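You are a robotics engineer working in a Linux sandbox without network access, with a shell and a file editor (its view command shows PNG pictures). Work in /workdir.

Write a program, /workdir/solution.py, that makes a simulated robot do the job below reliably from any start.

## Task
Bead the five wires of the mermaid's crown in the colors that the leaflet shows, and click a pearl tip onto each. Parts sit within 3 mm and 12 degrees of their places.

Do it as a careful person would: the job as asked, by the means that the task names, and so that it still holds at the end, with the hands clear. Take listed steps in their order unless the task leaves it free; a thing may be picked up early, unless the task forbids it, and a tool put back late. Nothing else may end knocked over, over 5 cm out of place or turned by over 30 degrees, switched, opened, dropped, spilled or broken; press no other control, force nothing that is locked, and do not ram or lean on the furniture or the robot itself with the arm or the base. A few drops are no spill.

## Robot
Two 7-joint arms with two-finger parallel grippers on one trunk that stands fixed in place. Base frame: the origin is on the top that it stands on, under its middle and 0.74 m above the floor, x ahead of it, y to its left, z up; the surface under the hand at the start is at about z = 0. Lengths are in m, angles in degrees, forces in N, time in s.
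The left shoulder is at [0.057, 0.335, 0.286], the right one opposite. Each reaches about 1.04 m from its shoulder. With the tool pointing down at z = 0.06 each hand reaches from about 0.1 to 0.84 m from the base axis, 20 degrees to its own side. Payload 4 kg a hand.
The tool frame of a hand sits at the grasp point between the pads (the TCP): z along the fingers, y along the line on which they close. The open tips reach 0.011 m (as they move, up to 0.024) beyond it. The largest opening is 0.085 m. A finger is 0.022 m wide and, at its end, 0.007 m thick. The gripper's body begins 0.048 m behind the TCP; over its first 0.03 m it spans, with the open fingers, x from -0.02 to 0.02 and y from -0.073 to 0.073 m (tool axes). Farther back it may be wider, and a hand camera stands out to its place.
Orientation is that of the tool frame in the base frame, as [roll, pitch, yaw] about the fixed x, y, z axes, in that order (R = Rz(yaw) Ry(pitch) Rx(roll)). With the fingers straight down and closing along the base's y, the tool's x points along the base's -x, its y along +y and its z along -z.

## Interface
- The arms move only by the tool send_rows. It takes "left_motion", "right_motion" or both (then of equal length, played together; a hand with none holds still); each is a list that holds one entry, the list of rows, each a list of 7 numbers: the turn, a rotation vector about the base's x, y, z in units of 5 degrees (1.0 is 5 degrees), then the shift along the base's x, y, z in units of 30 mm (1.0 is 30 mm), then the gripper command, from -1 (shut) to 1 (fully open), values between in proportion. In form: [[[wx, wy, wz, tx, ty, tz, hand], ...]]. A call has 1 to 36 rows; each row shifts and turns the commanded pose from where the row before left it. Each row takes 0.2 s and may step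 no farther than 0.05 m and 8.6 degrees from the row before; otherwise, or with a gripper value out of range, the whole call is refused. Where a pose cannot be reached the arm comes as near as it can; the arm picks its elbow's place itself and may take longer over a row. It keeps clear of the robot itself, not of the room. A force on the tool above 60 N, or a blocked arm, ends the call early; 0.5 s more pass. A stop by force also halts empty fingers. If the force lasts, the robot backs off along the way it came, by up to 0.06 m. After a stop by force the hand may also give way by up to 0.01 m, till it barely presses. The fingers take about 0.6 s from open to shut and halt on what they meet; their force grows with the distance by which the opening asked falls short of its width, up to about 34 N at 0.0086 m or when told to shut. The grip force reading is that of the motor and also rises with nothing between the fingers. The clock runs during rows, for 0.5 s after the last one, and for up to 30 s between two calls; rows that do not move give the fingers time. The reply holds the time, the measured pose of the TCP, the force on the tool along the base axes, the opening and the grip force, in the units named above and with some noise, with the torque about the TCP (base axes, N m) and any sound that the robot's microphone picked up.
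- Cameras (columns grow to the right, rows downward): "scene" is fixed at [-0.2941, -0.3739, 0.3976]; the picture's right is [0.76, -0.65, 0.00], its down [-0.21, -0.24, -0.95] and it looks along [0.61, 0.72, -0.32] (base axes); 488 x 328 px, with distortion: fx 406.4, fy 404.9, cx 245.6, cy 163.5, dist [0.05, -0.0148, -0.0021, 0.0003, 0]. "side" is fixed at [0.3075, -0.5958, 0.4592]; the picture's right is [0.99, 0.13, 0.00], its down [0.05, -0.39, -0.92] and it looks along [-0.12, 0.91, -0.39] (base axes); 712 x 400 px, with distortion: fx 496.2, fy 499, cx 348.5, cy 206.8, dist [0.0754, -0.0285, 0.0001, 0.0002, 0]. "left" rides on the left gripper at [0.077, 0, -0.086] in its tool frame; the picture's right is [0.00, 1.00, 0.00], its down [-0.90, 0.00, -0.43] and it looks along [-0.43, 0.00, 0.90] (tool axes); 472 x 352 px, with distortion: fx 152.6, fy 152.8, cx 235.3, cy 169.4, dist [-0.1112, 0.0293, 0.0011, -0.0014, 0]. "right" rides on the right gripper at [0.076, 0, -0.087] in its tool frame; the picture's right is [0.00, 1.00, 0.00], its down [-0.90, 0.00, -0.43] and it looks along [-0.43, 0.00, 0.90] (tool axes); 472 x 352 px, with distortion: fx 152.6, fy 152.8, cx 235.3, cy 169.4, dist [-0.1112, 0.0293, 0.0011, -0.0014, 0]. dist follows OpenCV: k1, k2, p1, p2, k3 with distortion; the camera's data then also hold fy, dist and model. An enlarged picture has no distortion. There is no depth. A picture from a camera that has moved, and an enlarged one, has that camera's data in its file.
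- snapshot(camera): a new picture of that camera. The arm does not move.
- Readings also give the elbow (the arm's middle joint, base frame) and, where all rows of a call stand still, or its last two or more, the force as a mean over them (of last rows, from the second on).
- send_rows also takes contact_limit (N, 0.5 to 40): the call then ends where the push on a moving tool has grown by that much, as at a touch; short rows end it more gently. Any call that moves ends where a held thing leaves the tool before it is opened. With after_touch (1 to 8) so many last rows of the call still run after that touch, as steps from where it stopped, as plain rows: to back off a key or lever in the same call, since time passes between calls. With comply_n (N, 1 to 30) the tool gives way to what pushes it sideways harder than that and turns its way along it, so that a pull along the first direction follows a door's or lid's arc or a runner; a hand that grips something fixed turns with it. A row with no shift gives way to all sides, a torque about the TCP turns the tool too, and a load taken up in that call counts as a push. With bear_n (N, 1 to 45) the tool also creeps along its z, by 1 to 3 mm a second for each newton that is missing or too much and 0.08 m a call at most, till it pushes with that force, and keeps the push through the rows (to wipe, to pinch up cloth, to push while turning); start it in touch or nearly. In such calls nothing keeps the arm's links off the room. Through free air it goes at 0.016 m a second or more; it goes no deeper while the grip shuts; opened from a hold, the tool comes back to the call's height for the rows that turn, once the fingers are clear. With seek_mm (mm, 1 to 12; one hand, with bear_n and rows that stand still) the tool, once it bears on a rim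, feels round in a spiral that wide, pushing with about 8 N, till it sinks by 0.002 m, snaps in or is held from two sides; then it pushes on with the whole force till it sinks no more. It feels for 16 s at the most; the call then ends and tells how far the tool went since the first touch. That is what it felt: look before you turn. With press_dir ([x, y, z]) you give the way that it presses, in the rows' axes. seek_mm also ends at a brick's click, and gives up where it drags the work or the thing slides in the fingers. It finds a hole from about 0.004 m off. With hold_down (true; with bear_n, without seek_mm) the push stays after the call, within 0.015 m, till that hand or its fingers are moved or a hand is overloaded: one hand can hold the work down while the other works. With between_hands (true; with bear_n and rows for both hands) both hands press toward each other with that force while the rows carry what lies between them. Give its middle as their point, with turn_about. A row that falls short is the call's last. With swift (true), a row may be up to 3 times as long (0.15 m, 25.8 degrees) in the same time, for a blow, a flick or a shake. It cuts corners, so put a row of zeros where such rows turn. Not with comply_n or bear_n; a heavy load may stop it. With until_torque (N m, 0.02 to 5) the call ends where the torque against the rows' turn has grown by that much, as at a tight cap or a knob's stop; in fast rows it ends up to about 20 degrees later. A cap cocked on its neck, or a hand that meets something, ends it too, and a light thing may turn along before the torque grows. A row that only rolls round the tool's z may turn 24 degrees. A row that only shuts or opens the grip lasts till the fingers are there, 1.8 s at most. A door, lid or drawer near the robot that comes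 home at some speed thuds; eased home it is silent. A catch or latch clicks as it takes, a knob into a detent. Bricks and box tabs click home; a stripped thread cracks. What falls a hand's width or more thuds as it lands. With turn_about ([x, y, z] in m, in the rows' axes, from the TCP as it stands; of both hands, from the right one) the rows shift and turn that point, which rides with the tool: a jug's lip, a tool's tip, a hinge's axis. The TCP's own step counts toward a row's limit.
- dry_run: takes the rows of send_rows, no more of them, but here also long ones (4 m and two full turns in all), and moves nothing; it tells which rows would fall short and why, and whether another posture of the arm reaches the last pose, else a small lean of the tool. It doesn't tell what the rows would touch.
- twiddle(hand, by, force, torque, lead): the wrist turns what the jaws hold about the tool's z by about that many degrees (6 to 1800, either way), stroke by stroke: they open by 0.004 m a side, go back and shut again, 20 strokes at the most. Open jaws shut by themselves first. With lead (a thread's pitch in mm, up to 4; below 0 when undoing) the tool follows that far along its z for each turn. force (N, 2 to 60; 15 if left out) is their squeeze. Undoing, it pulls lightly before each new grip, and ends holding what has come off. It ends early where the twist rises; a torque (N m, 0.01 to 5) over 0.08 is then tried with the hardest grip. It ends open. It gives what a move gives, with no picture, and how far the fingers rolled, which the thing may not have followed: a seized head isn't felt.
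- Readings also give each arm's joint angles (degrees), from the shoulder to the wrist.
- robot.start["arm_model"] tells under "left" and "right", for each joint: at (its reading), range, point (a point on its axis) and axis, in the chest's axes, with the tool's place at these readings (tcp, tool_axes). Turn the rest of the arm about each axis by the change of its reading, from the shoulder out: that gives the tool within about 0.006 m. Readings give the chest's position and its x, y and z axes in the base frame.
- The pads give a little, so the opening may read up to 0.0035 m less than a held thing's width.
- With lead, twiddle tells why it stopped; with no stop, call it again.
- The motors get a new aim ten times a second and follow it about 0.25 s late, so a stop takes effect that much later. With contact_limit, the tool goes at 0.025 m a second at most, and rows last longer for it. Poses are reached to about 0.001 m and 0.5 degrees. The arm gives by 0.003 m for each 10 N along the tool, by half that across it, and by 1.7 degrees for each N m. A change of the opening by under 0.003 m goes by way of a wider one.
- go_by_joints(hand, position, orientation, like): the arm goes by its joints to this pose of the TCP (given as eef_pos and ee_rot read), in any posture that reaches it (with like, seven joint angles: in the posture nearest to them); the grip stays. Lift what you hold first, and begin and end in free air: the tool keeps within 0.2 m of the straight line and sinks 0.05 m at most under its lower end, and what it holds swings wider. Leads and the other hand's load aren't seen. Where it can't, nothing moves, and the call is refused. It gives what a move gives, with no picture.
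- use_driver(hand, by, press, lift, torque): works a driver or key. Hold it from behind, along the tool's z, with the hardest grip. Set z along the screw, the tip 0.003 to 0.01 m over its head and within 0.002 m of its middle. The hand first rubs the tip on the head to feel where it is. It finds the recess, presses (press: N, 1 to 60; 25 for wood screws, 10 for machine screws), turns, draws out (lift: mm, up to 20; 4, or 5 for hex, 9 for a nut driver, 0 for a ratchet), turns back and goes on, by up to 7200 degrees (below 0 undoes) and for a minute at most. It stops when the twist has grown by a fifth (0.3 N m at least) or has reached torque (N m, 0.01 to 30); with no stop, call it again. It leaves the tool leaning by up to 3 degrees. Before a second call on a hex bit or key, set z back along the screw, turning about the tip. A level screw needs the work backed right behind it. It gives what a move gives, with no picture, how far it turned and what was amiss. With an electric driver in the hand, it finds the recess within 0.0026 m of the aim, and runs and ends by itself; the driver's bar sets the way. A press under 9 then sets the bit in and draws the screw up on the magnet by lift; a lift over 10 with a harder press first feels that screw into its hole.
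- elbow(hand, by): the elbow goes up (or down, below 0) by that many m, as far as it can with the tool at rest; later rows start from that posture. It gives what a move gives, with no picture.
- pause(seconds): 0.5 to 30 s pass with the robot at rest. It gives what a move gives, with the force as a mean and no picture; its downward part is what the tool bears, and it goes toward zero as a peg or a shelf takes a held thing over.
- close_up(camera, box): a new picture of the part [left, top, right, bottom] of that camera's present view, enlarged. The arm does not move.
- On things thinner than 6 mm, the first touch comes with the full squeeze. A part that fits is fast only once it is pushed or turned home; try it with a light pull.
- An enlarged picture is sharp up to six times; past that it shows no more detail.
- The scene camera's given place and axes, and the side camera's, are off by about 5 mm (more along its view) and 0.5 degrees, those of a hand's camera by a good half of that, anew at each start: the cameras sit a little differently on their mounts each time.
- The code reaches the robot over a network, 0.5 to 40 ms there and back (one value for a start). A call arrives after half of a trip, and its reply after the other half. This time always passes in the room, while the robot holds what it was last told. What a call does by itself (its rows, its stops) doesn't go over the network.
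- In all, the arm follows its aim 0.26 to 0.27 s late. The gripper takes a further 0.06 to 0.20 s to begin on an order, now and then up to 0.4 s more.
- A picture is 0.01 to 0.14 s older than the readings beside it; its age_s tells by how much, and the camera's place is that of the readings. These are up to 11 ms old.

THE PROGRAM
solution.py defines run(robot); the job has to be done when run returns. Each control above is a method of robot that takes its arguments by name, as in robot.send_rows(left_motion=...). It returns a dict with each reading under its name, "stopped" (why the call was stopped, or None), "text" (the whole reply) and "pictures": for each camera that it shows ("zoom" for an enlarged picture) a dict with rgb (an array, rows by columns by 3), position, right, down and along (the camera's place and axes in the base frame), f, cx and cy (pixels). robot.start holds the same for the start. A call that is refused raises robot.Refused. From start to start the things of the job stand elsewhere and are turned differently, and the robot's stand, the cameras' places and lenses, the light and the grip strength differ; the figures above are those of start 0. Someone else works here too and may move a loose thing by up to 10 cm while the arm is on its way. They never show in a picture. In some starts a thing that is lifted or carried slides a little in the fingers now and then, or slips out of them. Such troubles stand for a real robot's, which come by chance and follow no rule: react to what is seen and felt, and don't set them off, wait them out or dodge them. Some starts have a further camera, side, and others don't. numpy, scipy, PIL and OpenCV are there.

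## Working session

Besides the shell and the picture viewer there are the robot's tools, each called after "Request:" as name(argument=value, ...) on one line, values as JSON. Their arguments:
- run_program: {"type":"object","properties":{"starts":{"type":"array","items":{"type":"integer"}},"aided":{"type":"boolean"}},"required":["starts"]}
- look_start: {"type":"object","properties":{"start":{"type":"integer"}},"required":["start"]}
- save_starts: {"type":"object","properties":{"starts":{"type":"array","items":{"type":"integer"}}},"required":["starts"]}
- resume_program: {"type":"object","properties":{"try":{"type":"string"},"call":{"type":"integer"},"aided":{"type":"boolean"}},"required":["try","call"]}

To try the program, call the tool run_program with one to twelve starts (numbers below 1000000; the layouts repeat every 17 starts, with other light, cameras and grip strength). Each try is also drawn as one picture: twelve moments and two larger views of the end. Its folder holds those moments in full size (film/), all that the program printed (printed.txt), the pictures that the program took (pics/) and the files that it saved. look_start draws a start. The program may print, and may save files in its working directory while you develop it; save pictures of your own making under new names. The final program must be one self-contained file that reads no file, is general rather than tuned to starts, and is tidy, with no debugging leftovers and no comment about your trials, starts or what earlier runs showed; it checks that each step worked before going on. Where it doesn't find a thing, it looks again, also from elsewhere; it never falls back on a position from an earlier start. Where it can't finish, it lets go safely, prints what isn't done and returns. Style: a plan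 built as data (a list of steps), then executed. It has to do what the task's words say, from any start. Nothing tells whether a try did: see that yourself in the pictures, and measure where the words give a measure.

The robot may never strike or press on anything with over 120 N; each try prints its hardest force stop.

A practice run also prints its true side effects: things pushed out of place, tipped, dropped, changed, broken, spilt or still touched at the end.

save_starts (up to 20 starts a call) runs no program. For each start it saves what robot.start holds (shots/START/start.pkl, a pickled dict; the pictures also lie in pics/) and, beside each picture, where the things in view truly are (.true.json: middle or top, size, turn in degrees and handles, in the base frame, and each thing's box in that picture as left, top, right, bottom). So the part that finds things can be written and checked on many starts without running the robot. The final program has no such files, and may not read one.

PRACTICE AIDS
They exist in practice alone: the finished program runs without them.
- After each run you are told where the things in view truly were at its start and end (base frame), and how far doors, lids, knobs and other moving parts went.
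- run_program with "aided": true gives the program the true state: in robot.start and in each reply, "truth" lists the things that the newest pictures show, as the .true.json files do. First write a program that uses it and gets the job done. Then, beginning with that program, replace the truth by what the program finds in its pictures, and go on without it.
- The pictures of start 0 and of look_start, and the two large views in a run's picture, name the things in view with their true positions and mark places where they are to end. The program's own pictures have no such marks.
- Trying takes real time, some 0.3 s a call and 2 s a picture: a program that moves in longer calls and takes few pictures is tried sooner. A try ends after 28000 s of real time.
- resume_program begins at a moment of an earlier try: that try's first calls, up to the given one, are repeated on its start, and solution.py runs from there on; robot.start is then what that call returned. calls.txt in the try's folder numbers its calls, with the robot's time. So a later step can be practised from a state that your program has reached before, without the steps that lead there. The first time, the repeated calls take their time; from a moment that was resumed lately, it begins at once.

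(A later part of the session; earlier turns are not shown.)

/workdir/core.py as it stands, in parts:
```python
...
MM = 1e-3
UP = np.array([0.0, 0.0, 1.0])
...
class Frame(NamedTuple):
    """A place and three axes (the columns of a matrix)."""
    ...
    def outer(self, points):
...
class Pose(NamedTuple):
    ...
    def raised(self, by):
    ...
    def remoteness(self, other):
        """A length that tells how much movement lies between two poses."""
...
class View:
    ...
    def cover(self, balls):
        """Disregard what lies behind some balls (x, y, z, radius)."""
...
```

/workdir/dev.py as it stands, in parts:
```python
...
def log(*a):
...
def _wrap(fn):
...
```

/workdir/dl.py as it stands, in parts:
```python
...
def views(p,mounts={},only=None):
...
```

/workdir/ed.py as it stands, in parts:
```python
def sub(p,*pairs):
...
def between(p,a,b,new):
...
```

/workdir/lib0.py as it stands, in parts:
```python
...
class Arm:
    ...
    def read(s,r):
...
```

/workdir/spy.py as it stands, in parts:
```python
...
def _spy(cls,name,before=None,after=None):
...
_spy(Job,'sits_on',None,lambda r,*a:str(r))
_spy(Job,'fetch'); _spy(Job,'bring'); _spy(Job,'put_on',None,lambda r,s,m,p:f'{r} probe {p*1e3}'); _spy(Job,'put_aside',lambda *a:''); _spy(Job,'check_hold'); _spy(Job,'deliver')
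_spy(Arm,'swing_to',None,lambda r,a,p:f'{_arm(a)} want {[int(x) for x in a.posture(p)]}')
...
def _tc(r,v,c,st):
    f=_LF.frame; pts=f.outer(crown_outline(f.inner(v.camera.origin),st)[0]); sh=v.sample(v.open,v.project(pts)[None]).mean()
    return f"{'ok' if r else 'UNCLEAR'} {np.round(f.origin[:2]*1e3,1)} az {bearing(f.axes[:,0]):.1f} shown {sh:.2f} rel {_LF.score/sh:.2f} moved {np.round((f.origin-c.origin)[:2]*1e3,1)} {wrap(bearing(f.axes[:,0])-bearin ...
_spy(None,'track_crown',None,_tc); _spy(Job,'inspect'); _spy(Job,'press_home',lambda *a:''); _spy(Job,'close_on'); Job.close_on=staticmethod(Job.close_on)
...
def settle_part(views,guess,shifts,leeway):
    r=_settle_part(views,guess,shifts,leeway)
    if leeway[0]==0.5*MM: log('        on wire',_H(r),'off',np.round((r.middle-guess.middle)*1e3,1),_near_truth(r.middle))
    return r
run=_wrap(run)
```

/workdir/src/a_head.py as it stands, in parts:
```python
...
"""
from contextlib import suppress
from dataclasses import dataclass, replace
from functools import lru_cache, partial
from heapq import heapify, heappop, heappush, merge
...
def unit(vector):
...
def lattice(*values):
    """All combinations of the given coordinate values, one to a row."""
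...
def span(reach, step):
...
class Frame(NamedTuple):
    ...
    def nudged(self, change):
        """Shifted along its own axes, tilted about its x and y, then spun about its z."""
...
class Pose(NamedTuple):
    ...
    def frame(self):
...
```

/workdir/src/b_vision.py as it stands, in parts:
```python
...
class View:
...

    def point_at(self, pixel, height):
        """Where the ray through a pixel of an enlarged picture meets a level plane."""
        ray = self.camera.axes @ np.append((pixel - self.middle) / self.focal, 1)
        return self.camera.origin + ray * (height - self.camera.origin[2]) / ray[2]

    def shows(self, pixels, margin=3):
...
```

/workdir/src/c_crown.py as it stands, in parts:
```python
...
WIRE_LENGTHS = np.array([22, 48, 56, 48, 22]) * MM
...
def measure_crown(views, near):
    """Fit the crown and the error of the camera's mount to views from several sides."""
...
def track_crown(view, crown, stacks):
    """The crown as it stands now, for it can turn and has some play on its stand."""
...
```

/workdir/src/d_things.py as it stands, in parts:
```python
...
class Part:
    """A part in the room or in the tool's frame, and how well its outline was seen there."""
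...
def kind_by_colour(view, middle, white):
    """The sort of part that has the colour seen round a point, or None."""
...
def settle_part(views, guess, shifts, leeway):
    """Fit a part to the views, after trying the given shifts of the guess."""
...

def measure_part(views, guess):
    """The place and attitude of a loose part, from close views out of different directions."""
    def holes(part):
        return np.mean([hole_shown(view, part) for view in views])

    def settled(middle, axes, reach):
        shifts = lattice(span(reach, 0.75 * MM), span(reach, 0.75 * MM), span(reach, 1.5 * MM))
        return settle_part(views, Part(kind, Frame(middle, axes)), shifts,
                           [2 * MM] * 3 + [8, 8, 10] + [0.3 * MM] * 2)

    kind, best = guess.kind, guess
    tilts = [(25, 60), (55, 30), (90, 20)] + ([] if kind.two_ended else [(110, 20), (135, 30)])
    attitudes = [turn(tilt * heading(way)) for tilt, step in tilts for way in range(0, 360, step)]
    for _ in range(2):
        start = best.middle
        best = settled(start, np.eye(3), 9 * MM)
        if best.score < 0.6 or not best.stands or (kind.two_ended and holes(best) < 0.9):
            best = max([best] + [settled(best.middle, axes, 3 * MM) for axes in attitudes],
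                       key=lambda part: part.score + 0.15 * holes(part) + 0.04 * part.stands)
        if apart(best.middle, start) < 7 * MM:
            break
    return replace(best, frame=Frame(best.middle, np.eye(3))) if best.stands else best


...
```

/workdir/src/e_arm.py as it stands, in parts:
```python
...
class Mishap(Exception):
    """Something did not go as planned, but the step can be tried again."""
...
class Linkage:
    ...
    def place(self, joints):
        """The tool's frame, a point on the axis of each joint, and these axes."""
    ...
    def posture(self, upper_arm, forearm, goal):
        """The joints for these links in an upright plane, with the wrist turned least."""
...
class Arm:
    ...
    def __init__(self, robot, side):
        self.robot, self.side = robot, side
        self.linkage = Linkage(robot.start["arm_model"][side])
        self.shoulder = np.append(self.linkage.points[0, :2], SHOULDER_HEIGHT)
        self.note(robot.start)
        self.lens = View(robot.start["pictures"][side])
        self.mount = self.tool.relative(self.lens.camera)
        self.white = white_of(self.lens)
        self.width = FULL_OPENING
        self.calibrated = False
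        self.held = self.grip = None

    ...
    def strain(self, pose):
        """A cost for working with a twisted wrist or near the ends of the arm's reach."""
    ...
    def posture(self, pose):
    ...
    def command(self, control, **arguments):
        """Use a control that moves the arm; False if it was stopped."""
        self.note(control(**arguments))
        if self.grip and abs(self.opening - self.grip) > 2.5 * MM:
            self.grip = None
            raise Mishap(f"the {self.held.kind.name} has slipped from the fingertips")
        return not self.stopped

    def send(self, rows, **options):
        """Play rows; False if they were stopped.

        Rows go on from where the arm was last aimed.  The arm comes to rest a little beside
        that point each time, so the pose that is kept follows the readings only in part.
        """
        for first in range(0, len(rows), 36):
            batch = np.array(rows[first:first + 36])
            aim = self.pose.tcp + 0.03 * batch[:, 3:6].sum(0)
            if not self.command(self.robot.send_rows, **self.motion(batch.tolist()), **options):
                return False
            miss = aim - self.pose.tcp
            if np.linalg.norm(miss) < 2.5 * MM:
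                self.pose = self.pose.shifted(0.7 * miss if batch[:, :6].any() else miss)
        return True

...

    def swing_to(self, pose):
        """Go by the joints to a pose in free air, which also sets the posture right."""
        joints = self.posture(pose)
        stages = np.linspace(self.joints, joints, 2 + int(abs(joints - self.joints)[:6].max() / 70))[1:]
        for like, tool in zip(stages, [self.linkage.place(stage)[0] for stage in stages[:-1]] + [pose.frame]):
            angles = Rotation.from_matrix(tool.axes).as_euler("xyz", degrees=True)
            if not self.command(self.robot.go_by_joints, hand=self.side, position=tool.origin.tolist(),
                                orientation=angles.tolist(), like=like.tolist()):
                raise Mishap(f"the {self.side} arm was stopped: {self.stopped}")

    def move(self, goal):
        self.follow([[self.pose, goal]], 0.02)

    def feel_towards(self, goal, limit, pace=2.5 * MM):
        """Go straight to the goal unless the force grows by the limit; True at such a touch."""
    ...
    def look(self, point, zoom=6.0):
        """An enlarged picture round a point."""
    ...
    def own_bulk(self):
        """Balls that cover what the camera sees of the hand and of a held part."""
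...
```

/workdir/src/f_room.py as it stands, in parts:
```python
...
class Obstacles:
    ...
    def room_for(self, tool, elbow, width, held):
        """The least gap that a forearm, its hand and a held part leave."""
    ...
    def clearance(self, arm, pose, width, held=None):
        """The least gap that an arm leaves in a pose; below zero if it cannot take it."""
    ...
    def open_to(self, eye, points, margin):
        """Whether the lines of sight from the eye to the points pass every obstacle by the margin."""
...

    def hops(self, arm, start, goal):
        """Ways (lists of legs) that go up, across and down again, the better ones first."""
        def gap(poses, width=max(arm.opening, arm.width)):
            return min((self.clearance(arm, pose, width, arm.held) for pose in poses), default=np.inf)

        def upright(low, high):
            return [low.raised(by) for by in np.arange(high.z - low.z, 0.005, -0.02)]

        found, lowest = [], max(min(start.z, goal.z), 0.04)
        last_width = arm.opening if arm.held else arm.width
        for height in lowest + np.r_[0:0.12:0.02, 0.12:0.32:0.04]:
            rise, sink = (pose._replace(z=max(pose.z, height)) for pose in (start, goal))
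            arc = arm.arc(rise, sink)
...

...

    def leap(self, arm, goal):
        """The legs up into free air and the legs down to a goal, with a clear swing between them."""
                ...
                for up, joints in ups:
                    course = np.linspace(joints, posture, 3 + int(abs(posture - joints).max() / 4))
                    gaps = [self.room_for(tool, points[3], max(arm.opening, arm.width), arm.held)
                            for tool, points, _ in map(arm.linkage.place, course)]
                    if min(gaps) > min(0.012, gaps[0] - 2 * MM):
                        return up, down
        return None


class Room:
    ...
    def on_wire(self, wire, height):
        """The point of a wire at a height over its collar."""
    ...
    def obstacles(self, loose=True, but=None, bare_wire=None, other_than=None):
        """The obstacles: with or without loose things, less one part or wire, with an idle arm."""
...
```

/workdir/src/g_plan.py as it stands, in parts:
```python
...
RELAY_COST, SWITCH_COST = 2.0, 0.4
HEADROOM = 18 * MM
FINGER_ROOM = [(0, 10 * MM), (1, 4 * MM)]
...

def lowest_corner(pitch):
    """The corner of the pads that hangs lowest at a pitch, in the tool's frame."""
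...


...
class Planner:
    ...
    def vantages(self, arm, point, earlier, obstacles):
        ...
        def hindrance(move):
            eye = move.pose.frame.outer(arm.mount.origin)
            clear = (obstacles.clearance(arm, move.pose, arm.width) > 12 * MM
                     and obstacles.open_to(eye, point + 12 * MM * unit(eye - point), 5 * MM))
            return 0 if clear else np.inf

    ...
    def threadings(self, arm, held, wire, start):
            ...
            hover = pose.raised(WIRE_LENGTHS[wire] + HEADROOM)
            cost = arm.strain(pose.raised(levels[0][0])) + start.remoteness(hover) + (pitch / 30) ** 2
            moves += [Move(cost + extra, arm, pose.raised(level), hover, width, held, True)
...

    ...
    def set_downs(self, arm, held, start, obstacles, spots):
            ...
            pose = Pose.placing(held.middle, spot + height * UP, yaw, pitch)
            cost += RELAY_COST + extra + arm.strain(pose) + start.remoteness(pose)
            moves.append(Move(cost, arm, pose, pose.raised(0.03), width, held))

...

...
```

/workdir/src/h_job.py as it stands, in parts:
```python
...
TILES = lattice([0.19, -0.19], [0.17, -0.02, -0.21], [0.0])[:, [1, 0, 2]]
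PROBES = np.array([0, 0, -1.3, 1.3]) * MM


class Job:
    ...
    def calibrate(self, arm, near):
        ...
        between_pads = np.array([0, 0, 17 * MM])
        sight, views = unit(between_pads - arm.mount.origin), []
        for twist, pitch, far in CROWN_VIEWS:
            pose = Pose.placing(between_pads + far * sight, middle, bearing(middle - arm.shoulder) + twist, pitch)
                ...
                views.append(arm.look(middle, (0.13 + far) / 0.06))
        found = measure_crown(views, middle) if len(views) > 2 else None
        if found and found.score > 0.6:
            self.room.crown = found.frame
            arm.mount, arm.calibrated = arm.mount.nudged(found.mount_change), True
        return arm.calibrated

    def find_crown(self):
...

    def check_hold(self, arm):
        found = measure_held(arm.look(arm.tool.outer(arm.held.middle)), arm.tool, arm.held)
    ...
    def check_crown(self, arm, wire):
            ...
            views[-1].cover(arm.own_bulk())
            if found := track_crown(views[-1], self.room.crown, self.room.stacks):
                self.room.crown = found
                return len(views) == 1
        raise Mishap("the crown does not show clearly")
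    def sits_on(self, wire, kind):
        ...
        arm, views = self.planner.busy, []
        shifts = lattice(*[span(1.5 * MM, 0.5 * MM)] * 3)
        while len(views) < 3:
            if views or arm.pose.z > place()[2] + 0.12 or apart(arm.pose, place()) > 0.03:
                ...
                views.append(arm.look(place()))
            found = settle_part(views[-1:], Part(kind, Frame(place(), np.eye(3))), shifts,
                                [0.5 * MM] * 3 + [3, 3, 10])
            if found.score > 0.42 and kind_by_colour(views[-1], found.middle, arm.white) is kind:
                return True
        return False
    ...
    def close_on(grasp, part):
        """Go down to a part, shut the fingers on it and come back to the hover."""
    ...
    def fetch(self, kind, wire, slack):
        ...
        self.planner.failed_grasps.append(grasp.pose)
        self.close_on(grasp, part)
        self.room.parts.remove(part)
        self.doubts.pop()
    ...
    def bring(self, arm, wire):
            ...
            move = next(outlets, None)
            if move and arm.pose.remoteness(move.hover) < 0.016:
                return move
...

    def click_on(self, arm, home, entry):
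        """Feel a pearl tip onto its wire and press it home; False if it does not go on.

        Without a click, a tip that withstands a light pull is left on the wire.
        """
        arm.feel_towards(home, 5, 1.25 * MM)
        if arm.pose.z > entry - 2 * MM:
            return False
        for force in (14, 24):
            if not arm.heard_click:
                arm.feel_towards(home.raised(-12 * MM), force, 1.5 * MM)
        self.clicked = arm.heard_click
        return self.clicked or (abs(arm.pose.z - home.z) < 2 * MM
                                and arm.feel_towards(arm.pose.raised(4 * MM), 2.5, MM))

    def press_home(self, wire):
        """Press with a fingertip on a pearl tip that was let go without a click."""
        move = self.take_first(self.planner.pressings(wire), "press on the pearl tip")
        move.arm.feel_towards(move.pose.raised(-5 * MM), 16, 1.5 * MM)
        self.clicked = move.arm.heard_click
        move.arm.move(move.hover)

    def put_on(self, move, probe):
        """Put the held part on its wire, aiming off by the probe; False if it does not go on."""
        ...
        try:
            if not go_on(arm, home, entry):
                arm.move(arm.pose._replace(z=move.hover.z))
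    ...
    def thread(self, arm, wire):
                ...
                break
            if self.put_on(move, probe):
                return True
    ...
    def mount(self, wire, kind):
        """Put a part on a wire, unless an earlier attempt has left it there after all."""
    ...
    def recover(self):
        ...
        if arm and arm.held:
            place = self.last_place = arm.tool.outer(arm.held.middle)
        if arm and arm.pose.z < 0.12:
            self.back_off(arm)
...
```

```bash
cd /workdir && python - <<'E'
from ed import *
# --- crown checks and pearls
sub('h_job.py','''            if found := track_crown(views[-1], self.room.crown, self.room.stacks):
                self.room.crown = found
                return len(views) == 1''','''            found = track_crown(views[-1], self.room.crown, self.room.stacks)
            if found.score > 0.4:
                self.room.crown = found.frame
                return len(views) == 1''')
between('h_job.py','    def click_on(','    def press_home(','''    def click_on(self, arm, home, entry):
        """Press a pearl tip onto its wire; False if it does not click."""
        arm.feel_towards(home.raised(-12 * MM), 14, 1.5 * MM)
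        if not arm.heard_click and arm.pose.z < entry - 1.5 * MM:
            arm.feel_towards(home.raised(-12 * MM), 24, 1.5 * MM)
        self.clicked = arm.heard_click
        return self.clicked

    def draw_off(self, arm, wire):
        """Draw the held part off its wire; False, and down again, if the crown comes along."""
        crown, start = self.room.crown, arm.pose
        arm.move(start.raised(TRIAL_LIFT))
        view = arm.look(self.room.on_wire(wire, WIRE_LENGTHS[wire]), 3.0)
        view.cover(arm.own_bulk())
        stayed, rose = (track_crown(view, Frame(crown.origin + rise * UP, crown.axes), self.room.stacks)
                        for rise in (0, TRIAL_LIFT))
        if rose.score > stayed.score:
            arm.feel_towards(start, 3, 1.5 * MM)
        return rose.score <= stayed.score

''')
sub('h_job.py','def put_on(self, move, probe):','def put_on(self, move, wire, probe):',
 'if not go_on(arm, home, entry):','if not go_on(arm, home, entry) and self.draw_off(arm, wire):',
 'self.put_on(move, probe)','self.put_on(move, wire, probe)',
 'PROBES = np.array([0, 0, -1.3, 1.3]) * MM\n','PROBES = np.array([0, 0, -1.3, 1.3]) * MM\nTRIAL_LIFT = 8 * MM\n')
# --- slips
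sub('e_arm.py','''        if self.grip and abs(self.opening - self.grip) > 2.5 * MM:
            self.grip = None
            raise Mishap(f"the {self.held.kind.name} has slipped from the fingertips")
''','''        if self.grip:
            self.carried_to = self.tool.outer(self.held.middle)
            if abs(self.opening - self.grip) > 2.5 * MM:
                self.grip = None
                raise Mishap(f"the {self.held.kind.name} has slipped from the fingertips")
''','self.held = self.grip = None','self.held = self.grip = self.carried_to = None')
between('e_arm.py','    def swing_to(','    def move(','''    def swing(self, joints):
        stages = np.linspace(self.joints, joints, 2 + int(abs(joints - self.joints)[:6].max() / 70))[1:]
        for like in stages:
            tool = self.linkage.place(like)[0]
            angles = Rotation.from_matrix(tool.axes).as_euler("xyz", degrees=True)
            if not self.command(self.robot.go_by_joints, hand=self.side, position=tool.origin.tolist(),
                                orientation=angles.tolist(), like=like.tolist()):
                raise Mishap(f"the {self.side} arm was stopped: {self.stopped}")

    def swing_to(self, pose):
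        """Go by the joints to a pose in free air, or back again if anything goes wrong."""
        start = self.joints
        try:
            self.swing(self.posture(pose))
        except (Mishap, self.robot.Refused):
            self.swing(start)
            raise

''')
sub('h_job.py','place = self.last_place = arm.tool.outer(arm.held.middle)','place = self.last_place = arm.carried_to',
 'arm.pose.z < 0.12:','arm.pose.z < 0.15:')
sub('f_room.py','''                    course = np.linspace(joints, posture, 3 + int(abs(posture - joints).max() / 4))
                    gaps = [self.room_for(tool, points[3], max(arm.opening, arm.width), arm.held)
                            for tool, points, _ in map(arm.linkage.place, course)]
                    if min(gaps) > min(0.012, gaps[0] - 2 * MM):
                        return up, down
        return None
''','''                    if self.lets_swing(arm, joints, posture):
                        return up, down
        return None
''','''    def leap(self''','''    def lets_swing(self, arm, start, goal):
        """Whether the arm stays high and clear while its joints go from start to goal."""
        course = [arm.linkage.place(joints)
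                  for joints in np.linspace(start, goal, 3 + int(abs(goal - start).max() / 4))]
        gaps = [self.room_for(tool, points[3], max(arm.opening, arm.width), arm.held)
                for tool, points, _ in course]
        return (min(tool.origin[2] for tool, _, _ in course) > 0.1
                and min(gaps) > min(0.012, gaps[0] - 2 * MM))

    def leap(self''')
# --- hysteresis
sub('g_plan.py','''def lowest_corner(''','''def detour(start, hover):
    """A cost for going to a hover; staying on at the present one is favoured."""
    way = start.remoteness(hover)
    return way if way > ARRIVED else -0.6


def lowest_corner(''','+ start.remoteness(hover) + (pitch','+ detour(start, hover) + (pitch',
 'arm.strain(pose) + start.remoteness(pose)','arm.strain(pose) + detour(start, pose.raised(0.03))',
 'HEADROOM = 18 * MM','HEADROOM, ARRIVED = 18 * MM, 16 * MM')
sub('h_job.py','arm.pose.remoteness(move.hover) < 0.016','arm.pose.remoteness(move.hover) < ARRIVED')
E
python - <<'E'
import re
s=open('/workdir/spy.py').read()
s=s.replace("""    return f"{'ok' if r else 'UNCLEAR'}""","""    return f"{'ok' if r.score>.4 else 'UNCLEAR'} z{c.origin[2]*1e3:.0f}""").replace("lambda r,s,m,p:f'{r} probe","lambda r,s,m,w,p:f'{r} probe")
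s=s.replace("run=_wrap(run)","_spy(Job,'draw_off',None,lambda r,*a:str(r))\nrun=_wrap(run)")
open('/workdir/spy.py','w').write(s)
E
./mkdev.sh; grep -h 'swing_to' runs/018_start4*/out.txt | head -8 | cut -c1-170; cat t_hv.py | head -30
```

```text
[2 5s]    swing_to r (0.400 -0.329 0.400 y210 p-0) elbow 4 q[0, 3, 0, 85, 0, 90, -149] want [0, 3, 0, 85, 0, 90, -149]
[4 9s]    swing_to l (0.392 0.260 0.401 y212 p-0) elbow 3 q[15, 3, 3, 86, 0, 90, 136] want [11, 3, 0, 85, 0, 90, 136]
[16 42s]    swing_to l (0.293 -0.102 0.187 y224 p15) elbow 1 q[53, 29, 2, 91, -18, 58, 94] want [52, 29, 0, 92, -17, 58, 93]
[29 60s]    swing_to l (0.374 -0.051 0.150 y23 p0) elbow 5 q[50, 33, 0, 90, 0, 55, -73] want [50, 33, 0, 90, 0, 55, -73]
[52 87s]    swing_to l (0.412 0.255 0.660 y-12 p45) elbow 6 q[11, -15, 0, 68, 0, 81, 0] want [12, -15, 0, 68, 0, 81, 0]
[70 110s]    swing_to r (0.295 -0.024 0.150 y124 p-0) elbow 7 q[51, 22, -1, 111, 0, 46, 71] want [52, 22, 0, 111, 0, 46, 72]
[89 132s]    swing_to r (0.420 -0.331 0.660 y0 p45) elbow 5 q[0, -15, 0, 68, 0, 81, 0] want [0, -15, 0, 68, 0, 81, 0]
[179 270s]    swing_to r (0.124 0.143 0.149 y75 p0) elbow 13 q[81, 32, -1, 93, 1, 54, -8] want [82, 31, 0, 93, 0, 54, -7]
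from dl import *
import sys,re
def mounts(run):
    L=[l for l in open(f'runs/{run}/out.txt') if 'measure_crown' in l]
    return {s:np.array(re.findall(r'mount \[(.*?)\]',l)[0].split(),float)*([1e-3]*3+[1]*3) for s,l in zip(('left','right'),L)}
KN={k.name:k for k in BEADS+[PEARL_TIP]}
def helds(run):
    H={}
    for l in open(f'runs/{run}/out.txt'):
        m=re.match(r'\[(\d+) .*measure_held (\w+ \w+) at \[(.*?)\] ax \[(.*?)\] s([\d.]+)',l)
        if m:
            ax=unit(np.array(m[4].split(),float)); x=unit(np.cross([0,1,0.],ax)) if abs(ax[1])<.9 else np.array([1.,0,0])
            H[int(m[1])]=Part(KN[m[2]],Frame(np.array(m[3].split(),float)*1e-3,np.column_stack([x,np.cross(ax,x),ax])),float(m[5]))
    return H
if __name__=='__main__':
  ims=[]
  for arg in sys.argv[1:]:
    run,ids=arg.split(':'); ids=list(map(int,ids.split(',')))
    V,A,C=views('runs/'+run,mounts(run)); H=helds(run)
    for v in V:
        if v.call in ids:
            im=bgr(v,2*472/v.rgb.shape[1]); k=2*472/v.rgb.shape[1]; c=np.array(im.shape[1::-1])//2
            if v.call in H:
                p=H[v.call].carried_by(v.tool); pts=p.frame.outer(p.kind.outline(p.frame.inner(v.camera.origin))[0]); dots(im,v.project(pts),k,(0,255,0)); c=(v.project(p.middle)*k).astype(int)
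            c=np.clip(c,[170,210],[944-170,704-170]); im=cv2.convertScaleAbs(im[c[1]-210:c[1]+170,c[0]-170:c[0]+170],alpha=1.4); cv2.putText(im,f'{run[9:]}:{v.call}',(5,20),0,.6,(0,0,255),2); ims.append(im)
  sheet(ims,4)
```

```bash
cd /workdir && python - <<'E'
from ed import *
sub('d_things.py','''def measure_part(views, guess):''','''def is_seen(view, part, white, clarity):
    """Whether a part shows, with its colour and its outline, right where it is thought to be."""
    found = settle_part([view], part, lattice(*[span(1.5 * MM, 0.5 * MM)] * 3), [0.5 * MM] * 3 + [3, 3, 10])
    return found.score > clarity and kind_by_colour(view, found.middle, white) is part.kind


def measure_part(views, guess):''')
sub('h_job.py','''        shifts = lattice(*[span(1.5 * MM, 0.5 * MM)] * 3)
''','','''            found = settle_part(views[-1:], Part(kind, Frame(place(), np.eye(3))), shifts,
                                [0.5 * MM] * 3 + [3, 3, 10])
            if found.score > 0.42 and kind_by_colour(views[-1], found.middle, arm.white) is kind:
''','''            if is_seen(views[-1], Part(kind, Frame(place(), np.eye(3))), arm.white, 0.42):
''','''    def check_hold(self, arm):''','''    def check_place(self, arm, part):
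        """A last look at a part before the fingers go down to it, unless something hides it."""
        view = arm.look(part.middle)
        if (self.room.obstacles(but=part).shows(view.camera.origin, part.middle)
                and not is_seen(view, part, arm.white, 0.25)):
            raise Mishap(f"the {part.kind.name} has been moved")

    def check_hold(self, arm):''','''        self.close_on(grasp, part)
''','''        self.check_place(grasp.arm, part)
        self.close_on(grasp, part)
''')
sub('f_room.py','''    def hops(self''','''    def shows(self, eye, point):
        """Whether the whole of a part at a point can be seen from the eye."""
        return self.open_to(eye, point + 12 * MM * unit(eye - point), 5 * MM)

    def hops(self''')
sub('g_plan.py','''            eye = move.pose.frame.outer(arm.mount.origin)
            clear = (obstacles.clearance(arm, move.pose, arm.width) > 12 * MM
                     and obstacles.open_to(eye, point + 12 * MM * unit(eye - point), 5 * MM))
''','''            clear = (obstacles.clearance(arm, move.pose, arm.width) > 12 * MM
                     and obstacles.shows(move.pose.frame.outer(arm.mount.origin), point))
''')
# retry of the crown's measurement
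sub('b_vision.py','''    def point_at(self''','''    def from_mount(self, change):
        """The same view with its camera sitting a little differently."""
        view = copy(self)
        view.camera = self.camera.nudged(change)
        return view

    def point_at(self''')
sub('a_head.py','from contextlib import suppress\n','from contextlib import suppress\nfrom copy import copy\n')
sub('h_job.py','''        found = measure_crown(views, middle) if len(views) > 2 else None
        if found and found.score > 0.6:
            self.room.crown = found.frame
            arm.mount, arm.calibrated = arm.mount.nudged(found.mount_change), True
        return arm.calibrated
''','''        least = 0.6
        for depth in (0, -4 * MM, 4 * MM) if len(views) > 2 else ():
            change = [0, 0, depth, 0, 0, 0]
            found = measure_crown([view.from_mount(change) for view in views], middle)
            if found.score > least:
                least, self.room.crown, arm.calibrated = found.score, found.frame, True
                arm.mount = nominal.nudged(change).nudged(found.mount_change)
            if least > 0.72:
                break
        return arm.calibrated
''','''        sight, views = unit(between_pads - arm.mount.origin), []
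''','''        nominal, sight, views = arm.mount, unit(between_pads - arm.mount.origin), []
''')
sub('e_arm.py','''        for first in range(0, len(rows), 36):
            batch = np.array(rows[first:first + 36])
''','''        rows = np.array(rows)
        pieces = 1 + (np.linalg.norm(rows[:, :3], axis=1) // 1.7).astype(int)
        rows[:, :6] /= pieces[:, None]
        rows = np.repeat(rows, pieces, axis=0)
        for first in range(0, len(rows), 36):
            batch = rows[first:first + 36]
''')
s=open('/workdir/spy.py').read()
s=s.replace("if leeway[0]==0.5*MM: log('        on wire'","if leeway[0]==0.5*MM: log('        seen'")
s=s.replace("run=_wrap(run)","_spy(Job,'check_place')\nrun=_wrap(run)")
open('/workdir/spy.py','w').write(s)
E
./mkdev.sh; cat t_plan3.py | head -40; (time timeout 560 python t_plan3.py 1 0 1 2 3 4 5 6 7 8 > /tmp/p1.txt 2>&1 &  timeout 560 python t_plan3.py 1 9 10 11 12 13 14 15 16 > /tmp/p2.txt 2>&1; wait); tail -n 12 /tmp/p1.txt /tmp/p2.txt | cut -c1-200
```

```text
from t_leaf import *
from truth import truth
import time,sys,copy
store=pickle.load(open('v/leaf.pkl','rb'))
K={k.name:k for k in BEADS+[PEARL_TIP]}
PAT=[(0,0),(1,1),(2,2),(3,1),(4,0),(1,2),(2,1),(3,2),(1,0),(2,2),(3,0),(2,3)]
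PAT=[(w,BEADS[k]) for w,k in PAT]+[(w,PEARL_TIP) for w in range(5)]
class Fake:
    Refused=KeyError
    def __init__(s,start):
        s.start=start; s.L={a:Linkage(start['arm_model'][a]) for a in('left','right')}
        s.q={a:np.array(start[a+'_joint angles'],float) for a in s.L}; s.op={a:0.085 for a in s.L}; s.t=0; s.leaps=0; s.log=[]
    def reply(s):
        r={'stopped':None,'text':''}
        for a,L in s.L.items():
            t,p,_=L.place(s.q[a]); r.update({a+'_eef_pos':t.origin,a+'_ee_rot':Rotation.from_matrix(t.axes).as_euler('xyz',degrees=True),a+'_opening':s.op[a],a+'_elbow':p[3],a+'_joint angles':s.q[a]})
        return r
    def dry_run(s,**k): return {'text':''}
    def send_rows(s,**k):
        for a,L in s.L.items():
            for row in k.get(a+'_motion',[[]])[0]:
                t=L.place(s.q[a])[0]; row=np.array(row)
                for h in (.5,1): s.q[a]=L.approach(s.q[a],Frame(t.origin+h*row[3:6]*.03,turn(h*row[:3]*5)@t.axes))
                s.op[a]=(row[6]+1)*.0425; s.t+=.2; s.log.append((a,s.q[a]))
        s.t+=.5
        return s.reply()
    def go_by_joints(s,hand,position,orientation,like):
        s.t+=1+abs(np.array(like)-s.q[hand]).max()/60; s.q[hand]=np.array(like); s.leaps+=1
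        return s.reply()
def build(s):
    V,A,C=views(f'runs/009_start{s}',{'left':mount(s)}); T=[v for v in V if 4<v.zoom<4.4 and v.pose.z>0.3 and abs(v.pose.pitch)<5]
    c,LF,W=store[s]; room=Room((A['left'],A['right'])); room.crown=Frame(c,turn([0,0,171])); room.leaflet=LF; room.wall=W
    for v in T: room.take_in(v,A[v.side].white,[0.0])
    return room
rng=np.random.default_rng(int(sys.argv[1]))
base={'A':build(0),'B':build(4),'3':build(3)}
import core
def tr(job,a,p,o=None):
    n=a.robot.leaps; ok=_tr(job,a,p,o)
    if not ok: job.note.append(f'NO{a.side[0]}{np.round(p,2)}')
==> /tmp/p1.txt <==
0 68s sim465 init cal6 cal5^^^ survey puR0 teR0 yeR0 te^R-16 pu^R0 yeR0 te^^L-16 ye^R0 puL-8 yeL-8 puL0 pi^L-8 peR0 pe^R-20>62T6>(4.2)^R0 peR0 pe^^L0 end
1 113s sim432 init cal6 cal5^^^ survey puR0 teR0 yeR0 teR60 pu^R0 yeR0 te^^L-16 ye^R0 puR0 ye^^L-35 puL0 piL-8 pe^R0 peR0 pe^^L-8 peL0 end
2 38s sim429 init cal6 cal5^^^ survey pu^^L0 te^R0 yeR-24(3.0) teR0 puR0 yeR0 te^^L-16 yeL-32 pu^R16 yeR0 pu^^L0 piL-8 peL-40(3.3) pe^L-16 pe^L-8 peL0 end
3 33s sim437 init cal6^^ cal6^^ survey puR-8 teR0 yeR0 teR0 pu^^R0 yeR0 teR8 ye^^R0 puL0 ye^^R15 pu^^L0 piL0 peL-8 peL0 peL0 pe^^L0 end
4 30s sim431 init cal7^^ cal7^^^ survey puR-32 teR-8 ye^L0 teL0 puL-16 yeL-8 te^^L0 yeL0 puL0 ye^^R0 pu^L0 piL0 peR0 peL0 peL0 peL0 end
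5 30s sim423 init cal7^^ cal7^^^ survey puR-16 teR0 ye^L0 teL0 puL-16 yeR0 teR0 yeL24 puL0 yeL0 pu^^L0 piL0 peL-8 peL0 peL0 peL0 end
6 33s sim444 init cal6 cal5^^^ survey puR0 teR0 yeR-8 te^^^L-8 pu^R0 yeR0 te^^L-16 ye^^L-24 pu^R0 yeR0 puR0 piR-24 peR0 pe^R-8 pe^L-8 peL0 end^
7 69s sim454 init cal7^^ cal7^^^ survey pu^^L8 teL0 yeL0 te^^L50(4.5) pu^R0 yeR-8 teR0 yeR0 puL0 yeL0 puL0 pi^^L-32(4.0) peR-8 peR0 peR0 peNOl[  0.37   0.05   0.05 242.4   60.  ]^^L55(4.0) end
8 29s sim464 init cal6 cal5^^^ survey pu^^L0 te^R-8 ye^R0 teR0 pu^R0 ye^^R-16 te^^L-16 ye^R-8 pu^^L-8 ye^R0 pu^^^L0 pi^L-8 pe^L-24 pe^R0 pe^R-8 peR0 end

==> /tmp/p2.txt <==
9 105s sim446 init cal6 cal5^^^ survey puR-8 teR0 yeR-25 teR0 puR0 ye^R20 te^R0 yeR0 pu^^R8 yeL-16 puL0 pi^L-15>62T13>(5.2)L-8 pe^L-40(3.3) peL-16 peR0 peL0 end
10 36s sim441 init cal6 cal5^^^ survey puR-8 teR16 yeR0 teR24 puR0 yeR0 te^^L-16 ye^R0 puR8 yeL-8 piR0 peR0 pe^NOr[  0.24   0.29   0.06 105.     0.  ]NOr[  0.24   0.29   0.06 120.     0.  ]NOr[  0.24 
11 29s sim434 init cal6 cal5^^^ survey puR0 teR0 yeR-8 teR8 puR0 yeR0 te^^L-16 ye^R-8 puR0 yeL-8 pu^L-16 piR0 peR0 peR0 pe^^L-8 peL0 end
12 33s sim442 init cal6 cal5^^^ survey puR0 te^R0 yeR0 teR8 pu^R0 yeR0 te^^L-16 ye^R0 puR0 yeR10 pu^^L0 pi^R0 peR0 pe^^L-8 pe^L-8 peL0 end^
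13 36s sim466 init cal7^^ cal7^^^ survey pu^^^^L40>40T0>(4.4)^L-16 teL-8 ye^L0 teL0 pu^^R0 ye^^L-16 teL0 yeL0 puL0 yeL8 pu^^L0 piL0 peL0 peL0 peL0 pe^^R0 end
14 67s sim430 init cal7^^ cal7^^^ survey pu^^NOl[  0.19  -0.33   0.09  15.   -30.  ]^L-24 teL0 yeL0 teL0 pu^^R60 yeL0 teL0 yeL0 puL0 yeL0 puL0 piL-8 peR0 peR0 peR0 peR0 end
15 33s sim458 init cal6 cal5^^^ survey puR0 teR0 ye^^L-16 te^R0 puR0 yeR0 te^^^L-16 ye^R0 puR8 ye^^L-8 pu^L-16 pi^R0 peR0 peR0 peR8 pe^^L0 end
16 35s sim432 init cal6 cal5^^^ survey puR0 teR0 yeR0 teR8 puR0 ye^R0 teL-16 yeR0 puR0 yeL-8 puL0 piL-40(3.2) peR0 peR-8 pe^L-40(4.7) peL0 end^
real	7m36.826s
user	7m33.164s
sys	0m0.599s
```

```bash
cd /workdir && grep '^10 ' /tmp/p2.txt | cut -c200-600
```

```text
   0.29   0.06 135.     0.  ]NOr[ 0.24  0.29  0.06 90.   -8.  ]NOr[  0.24   0.29   0.06 105.    -8.  ]R8 pe^^^L-8 peL-8 peL0 end
```

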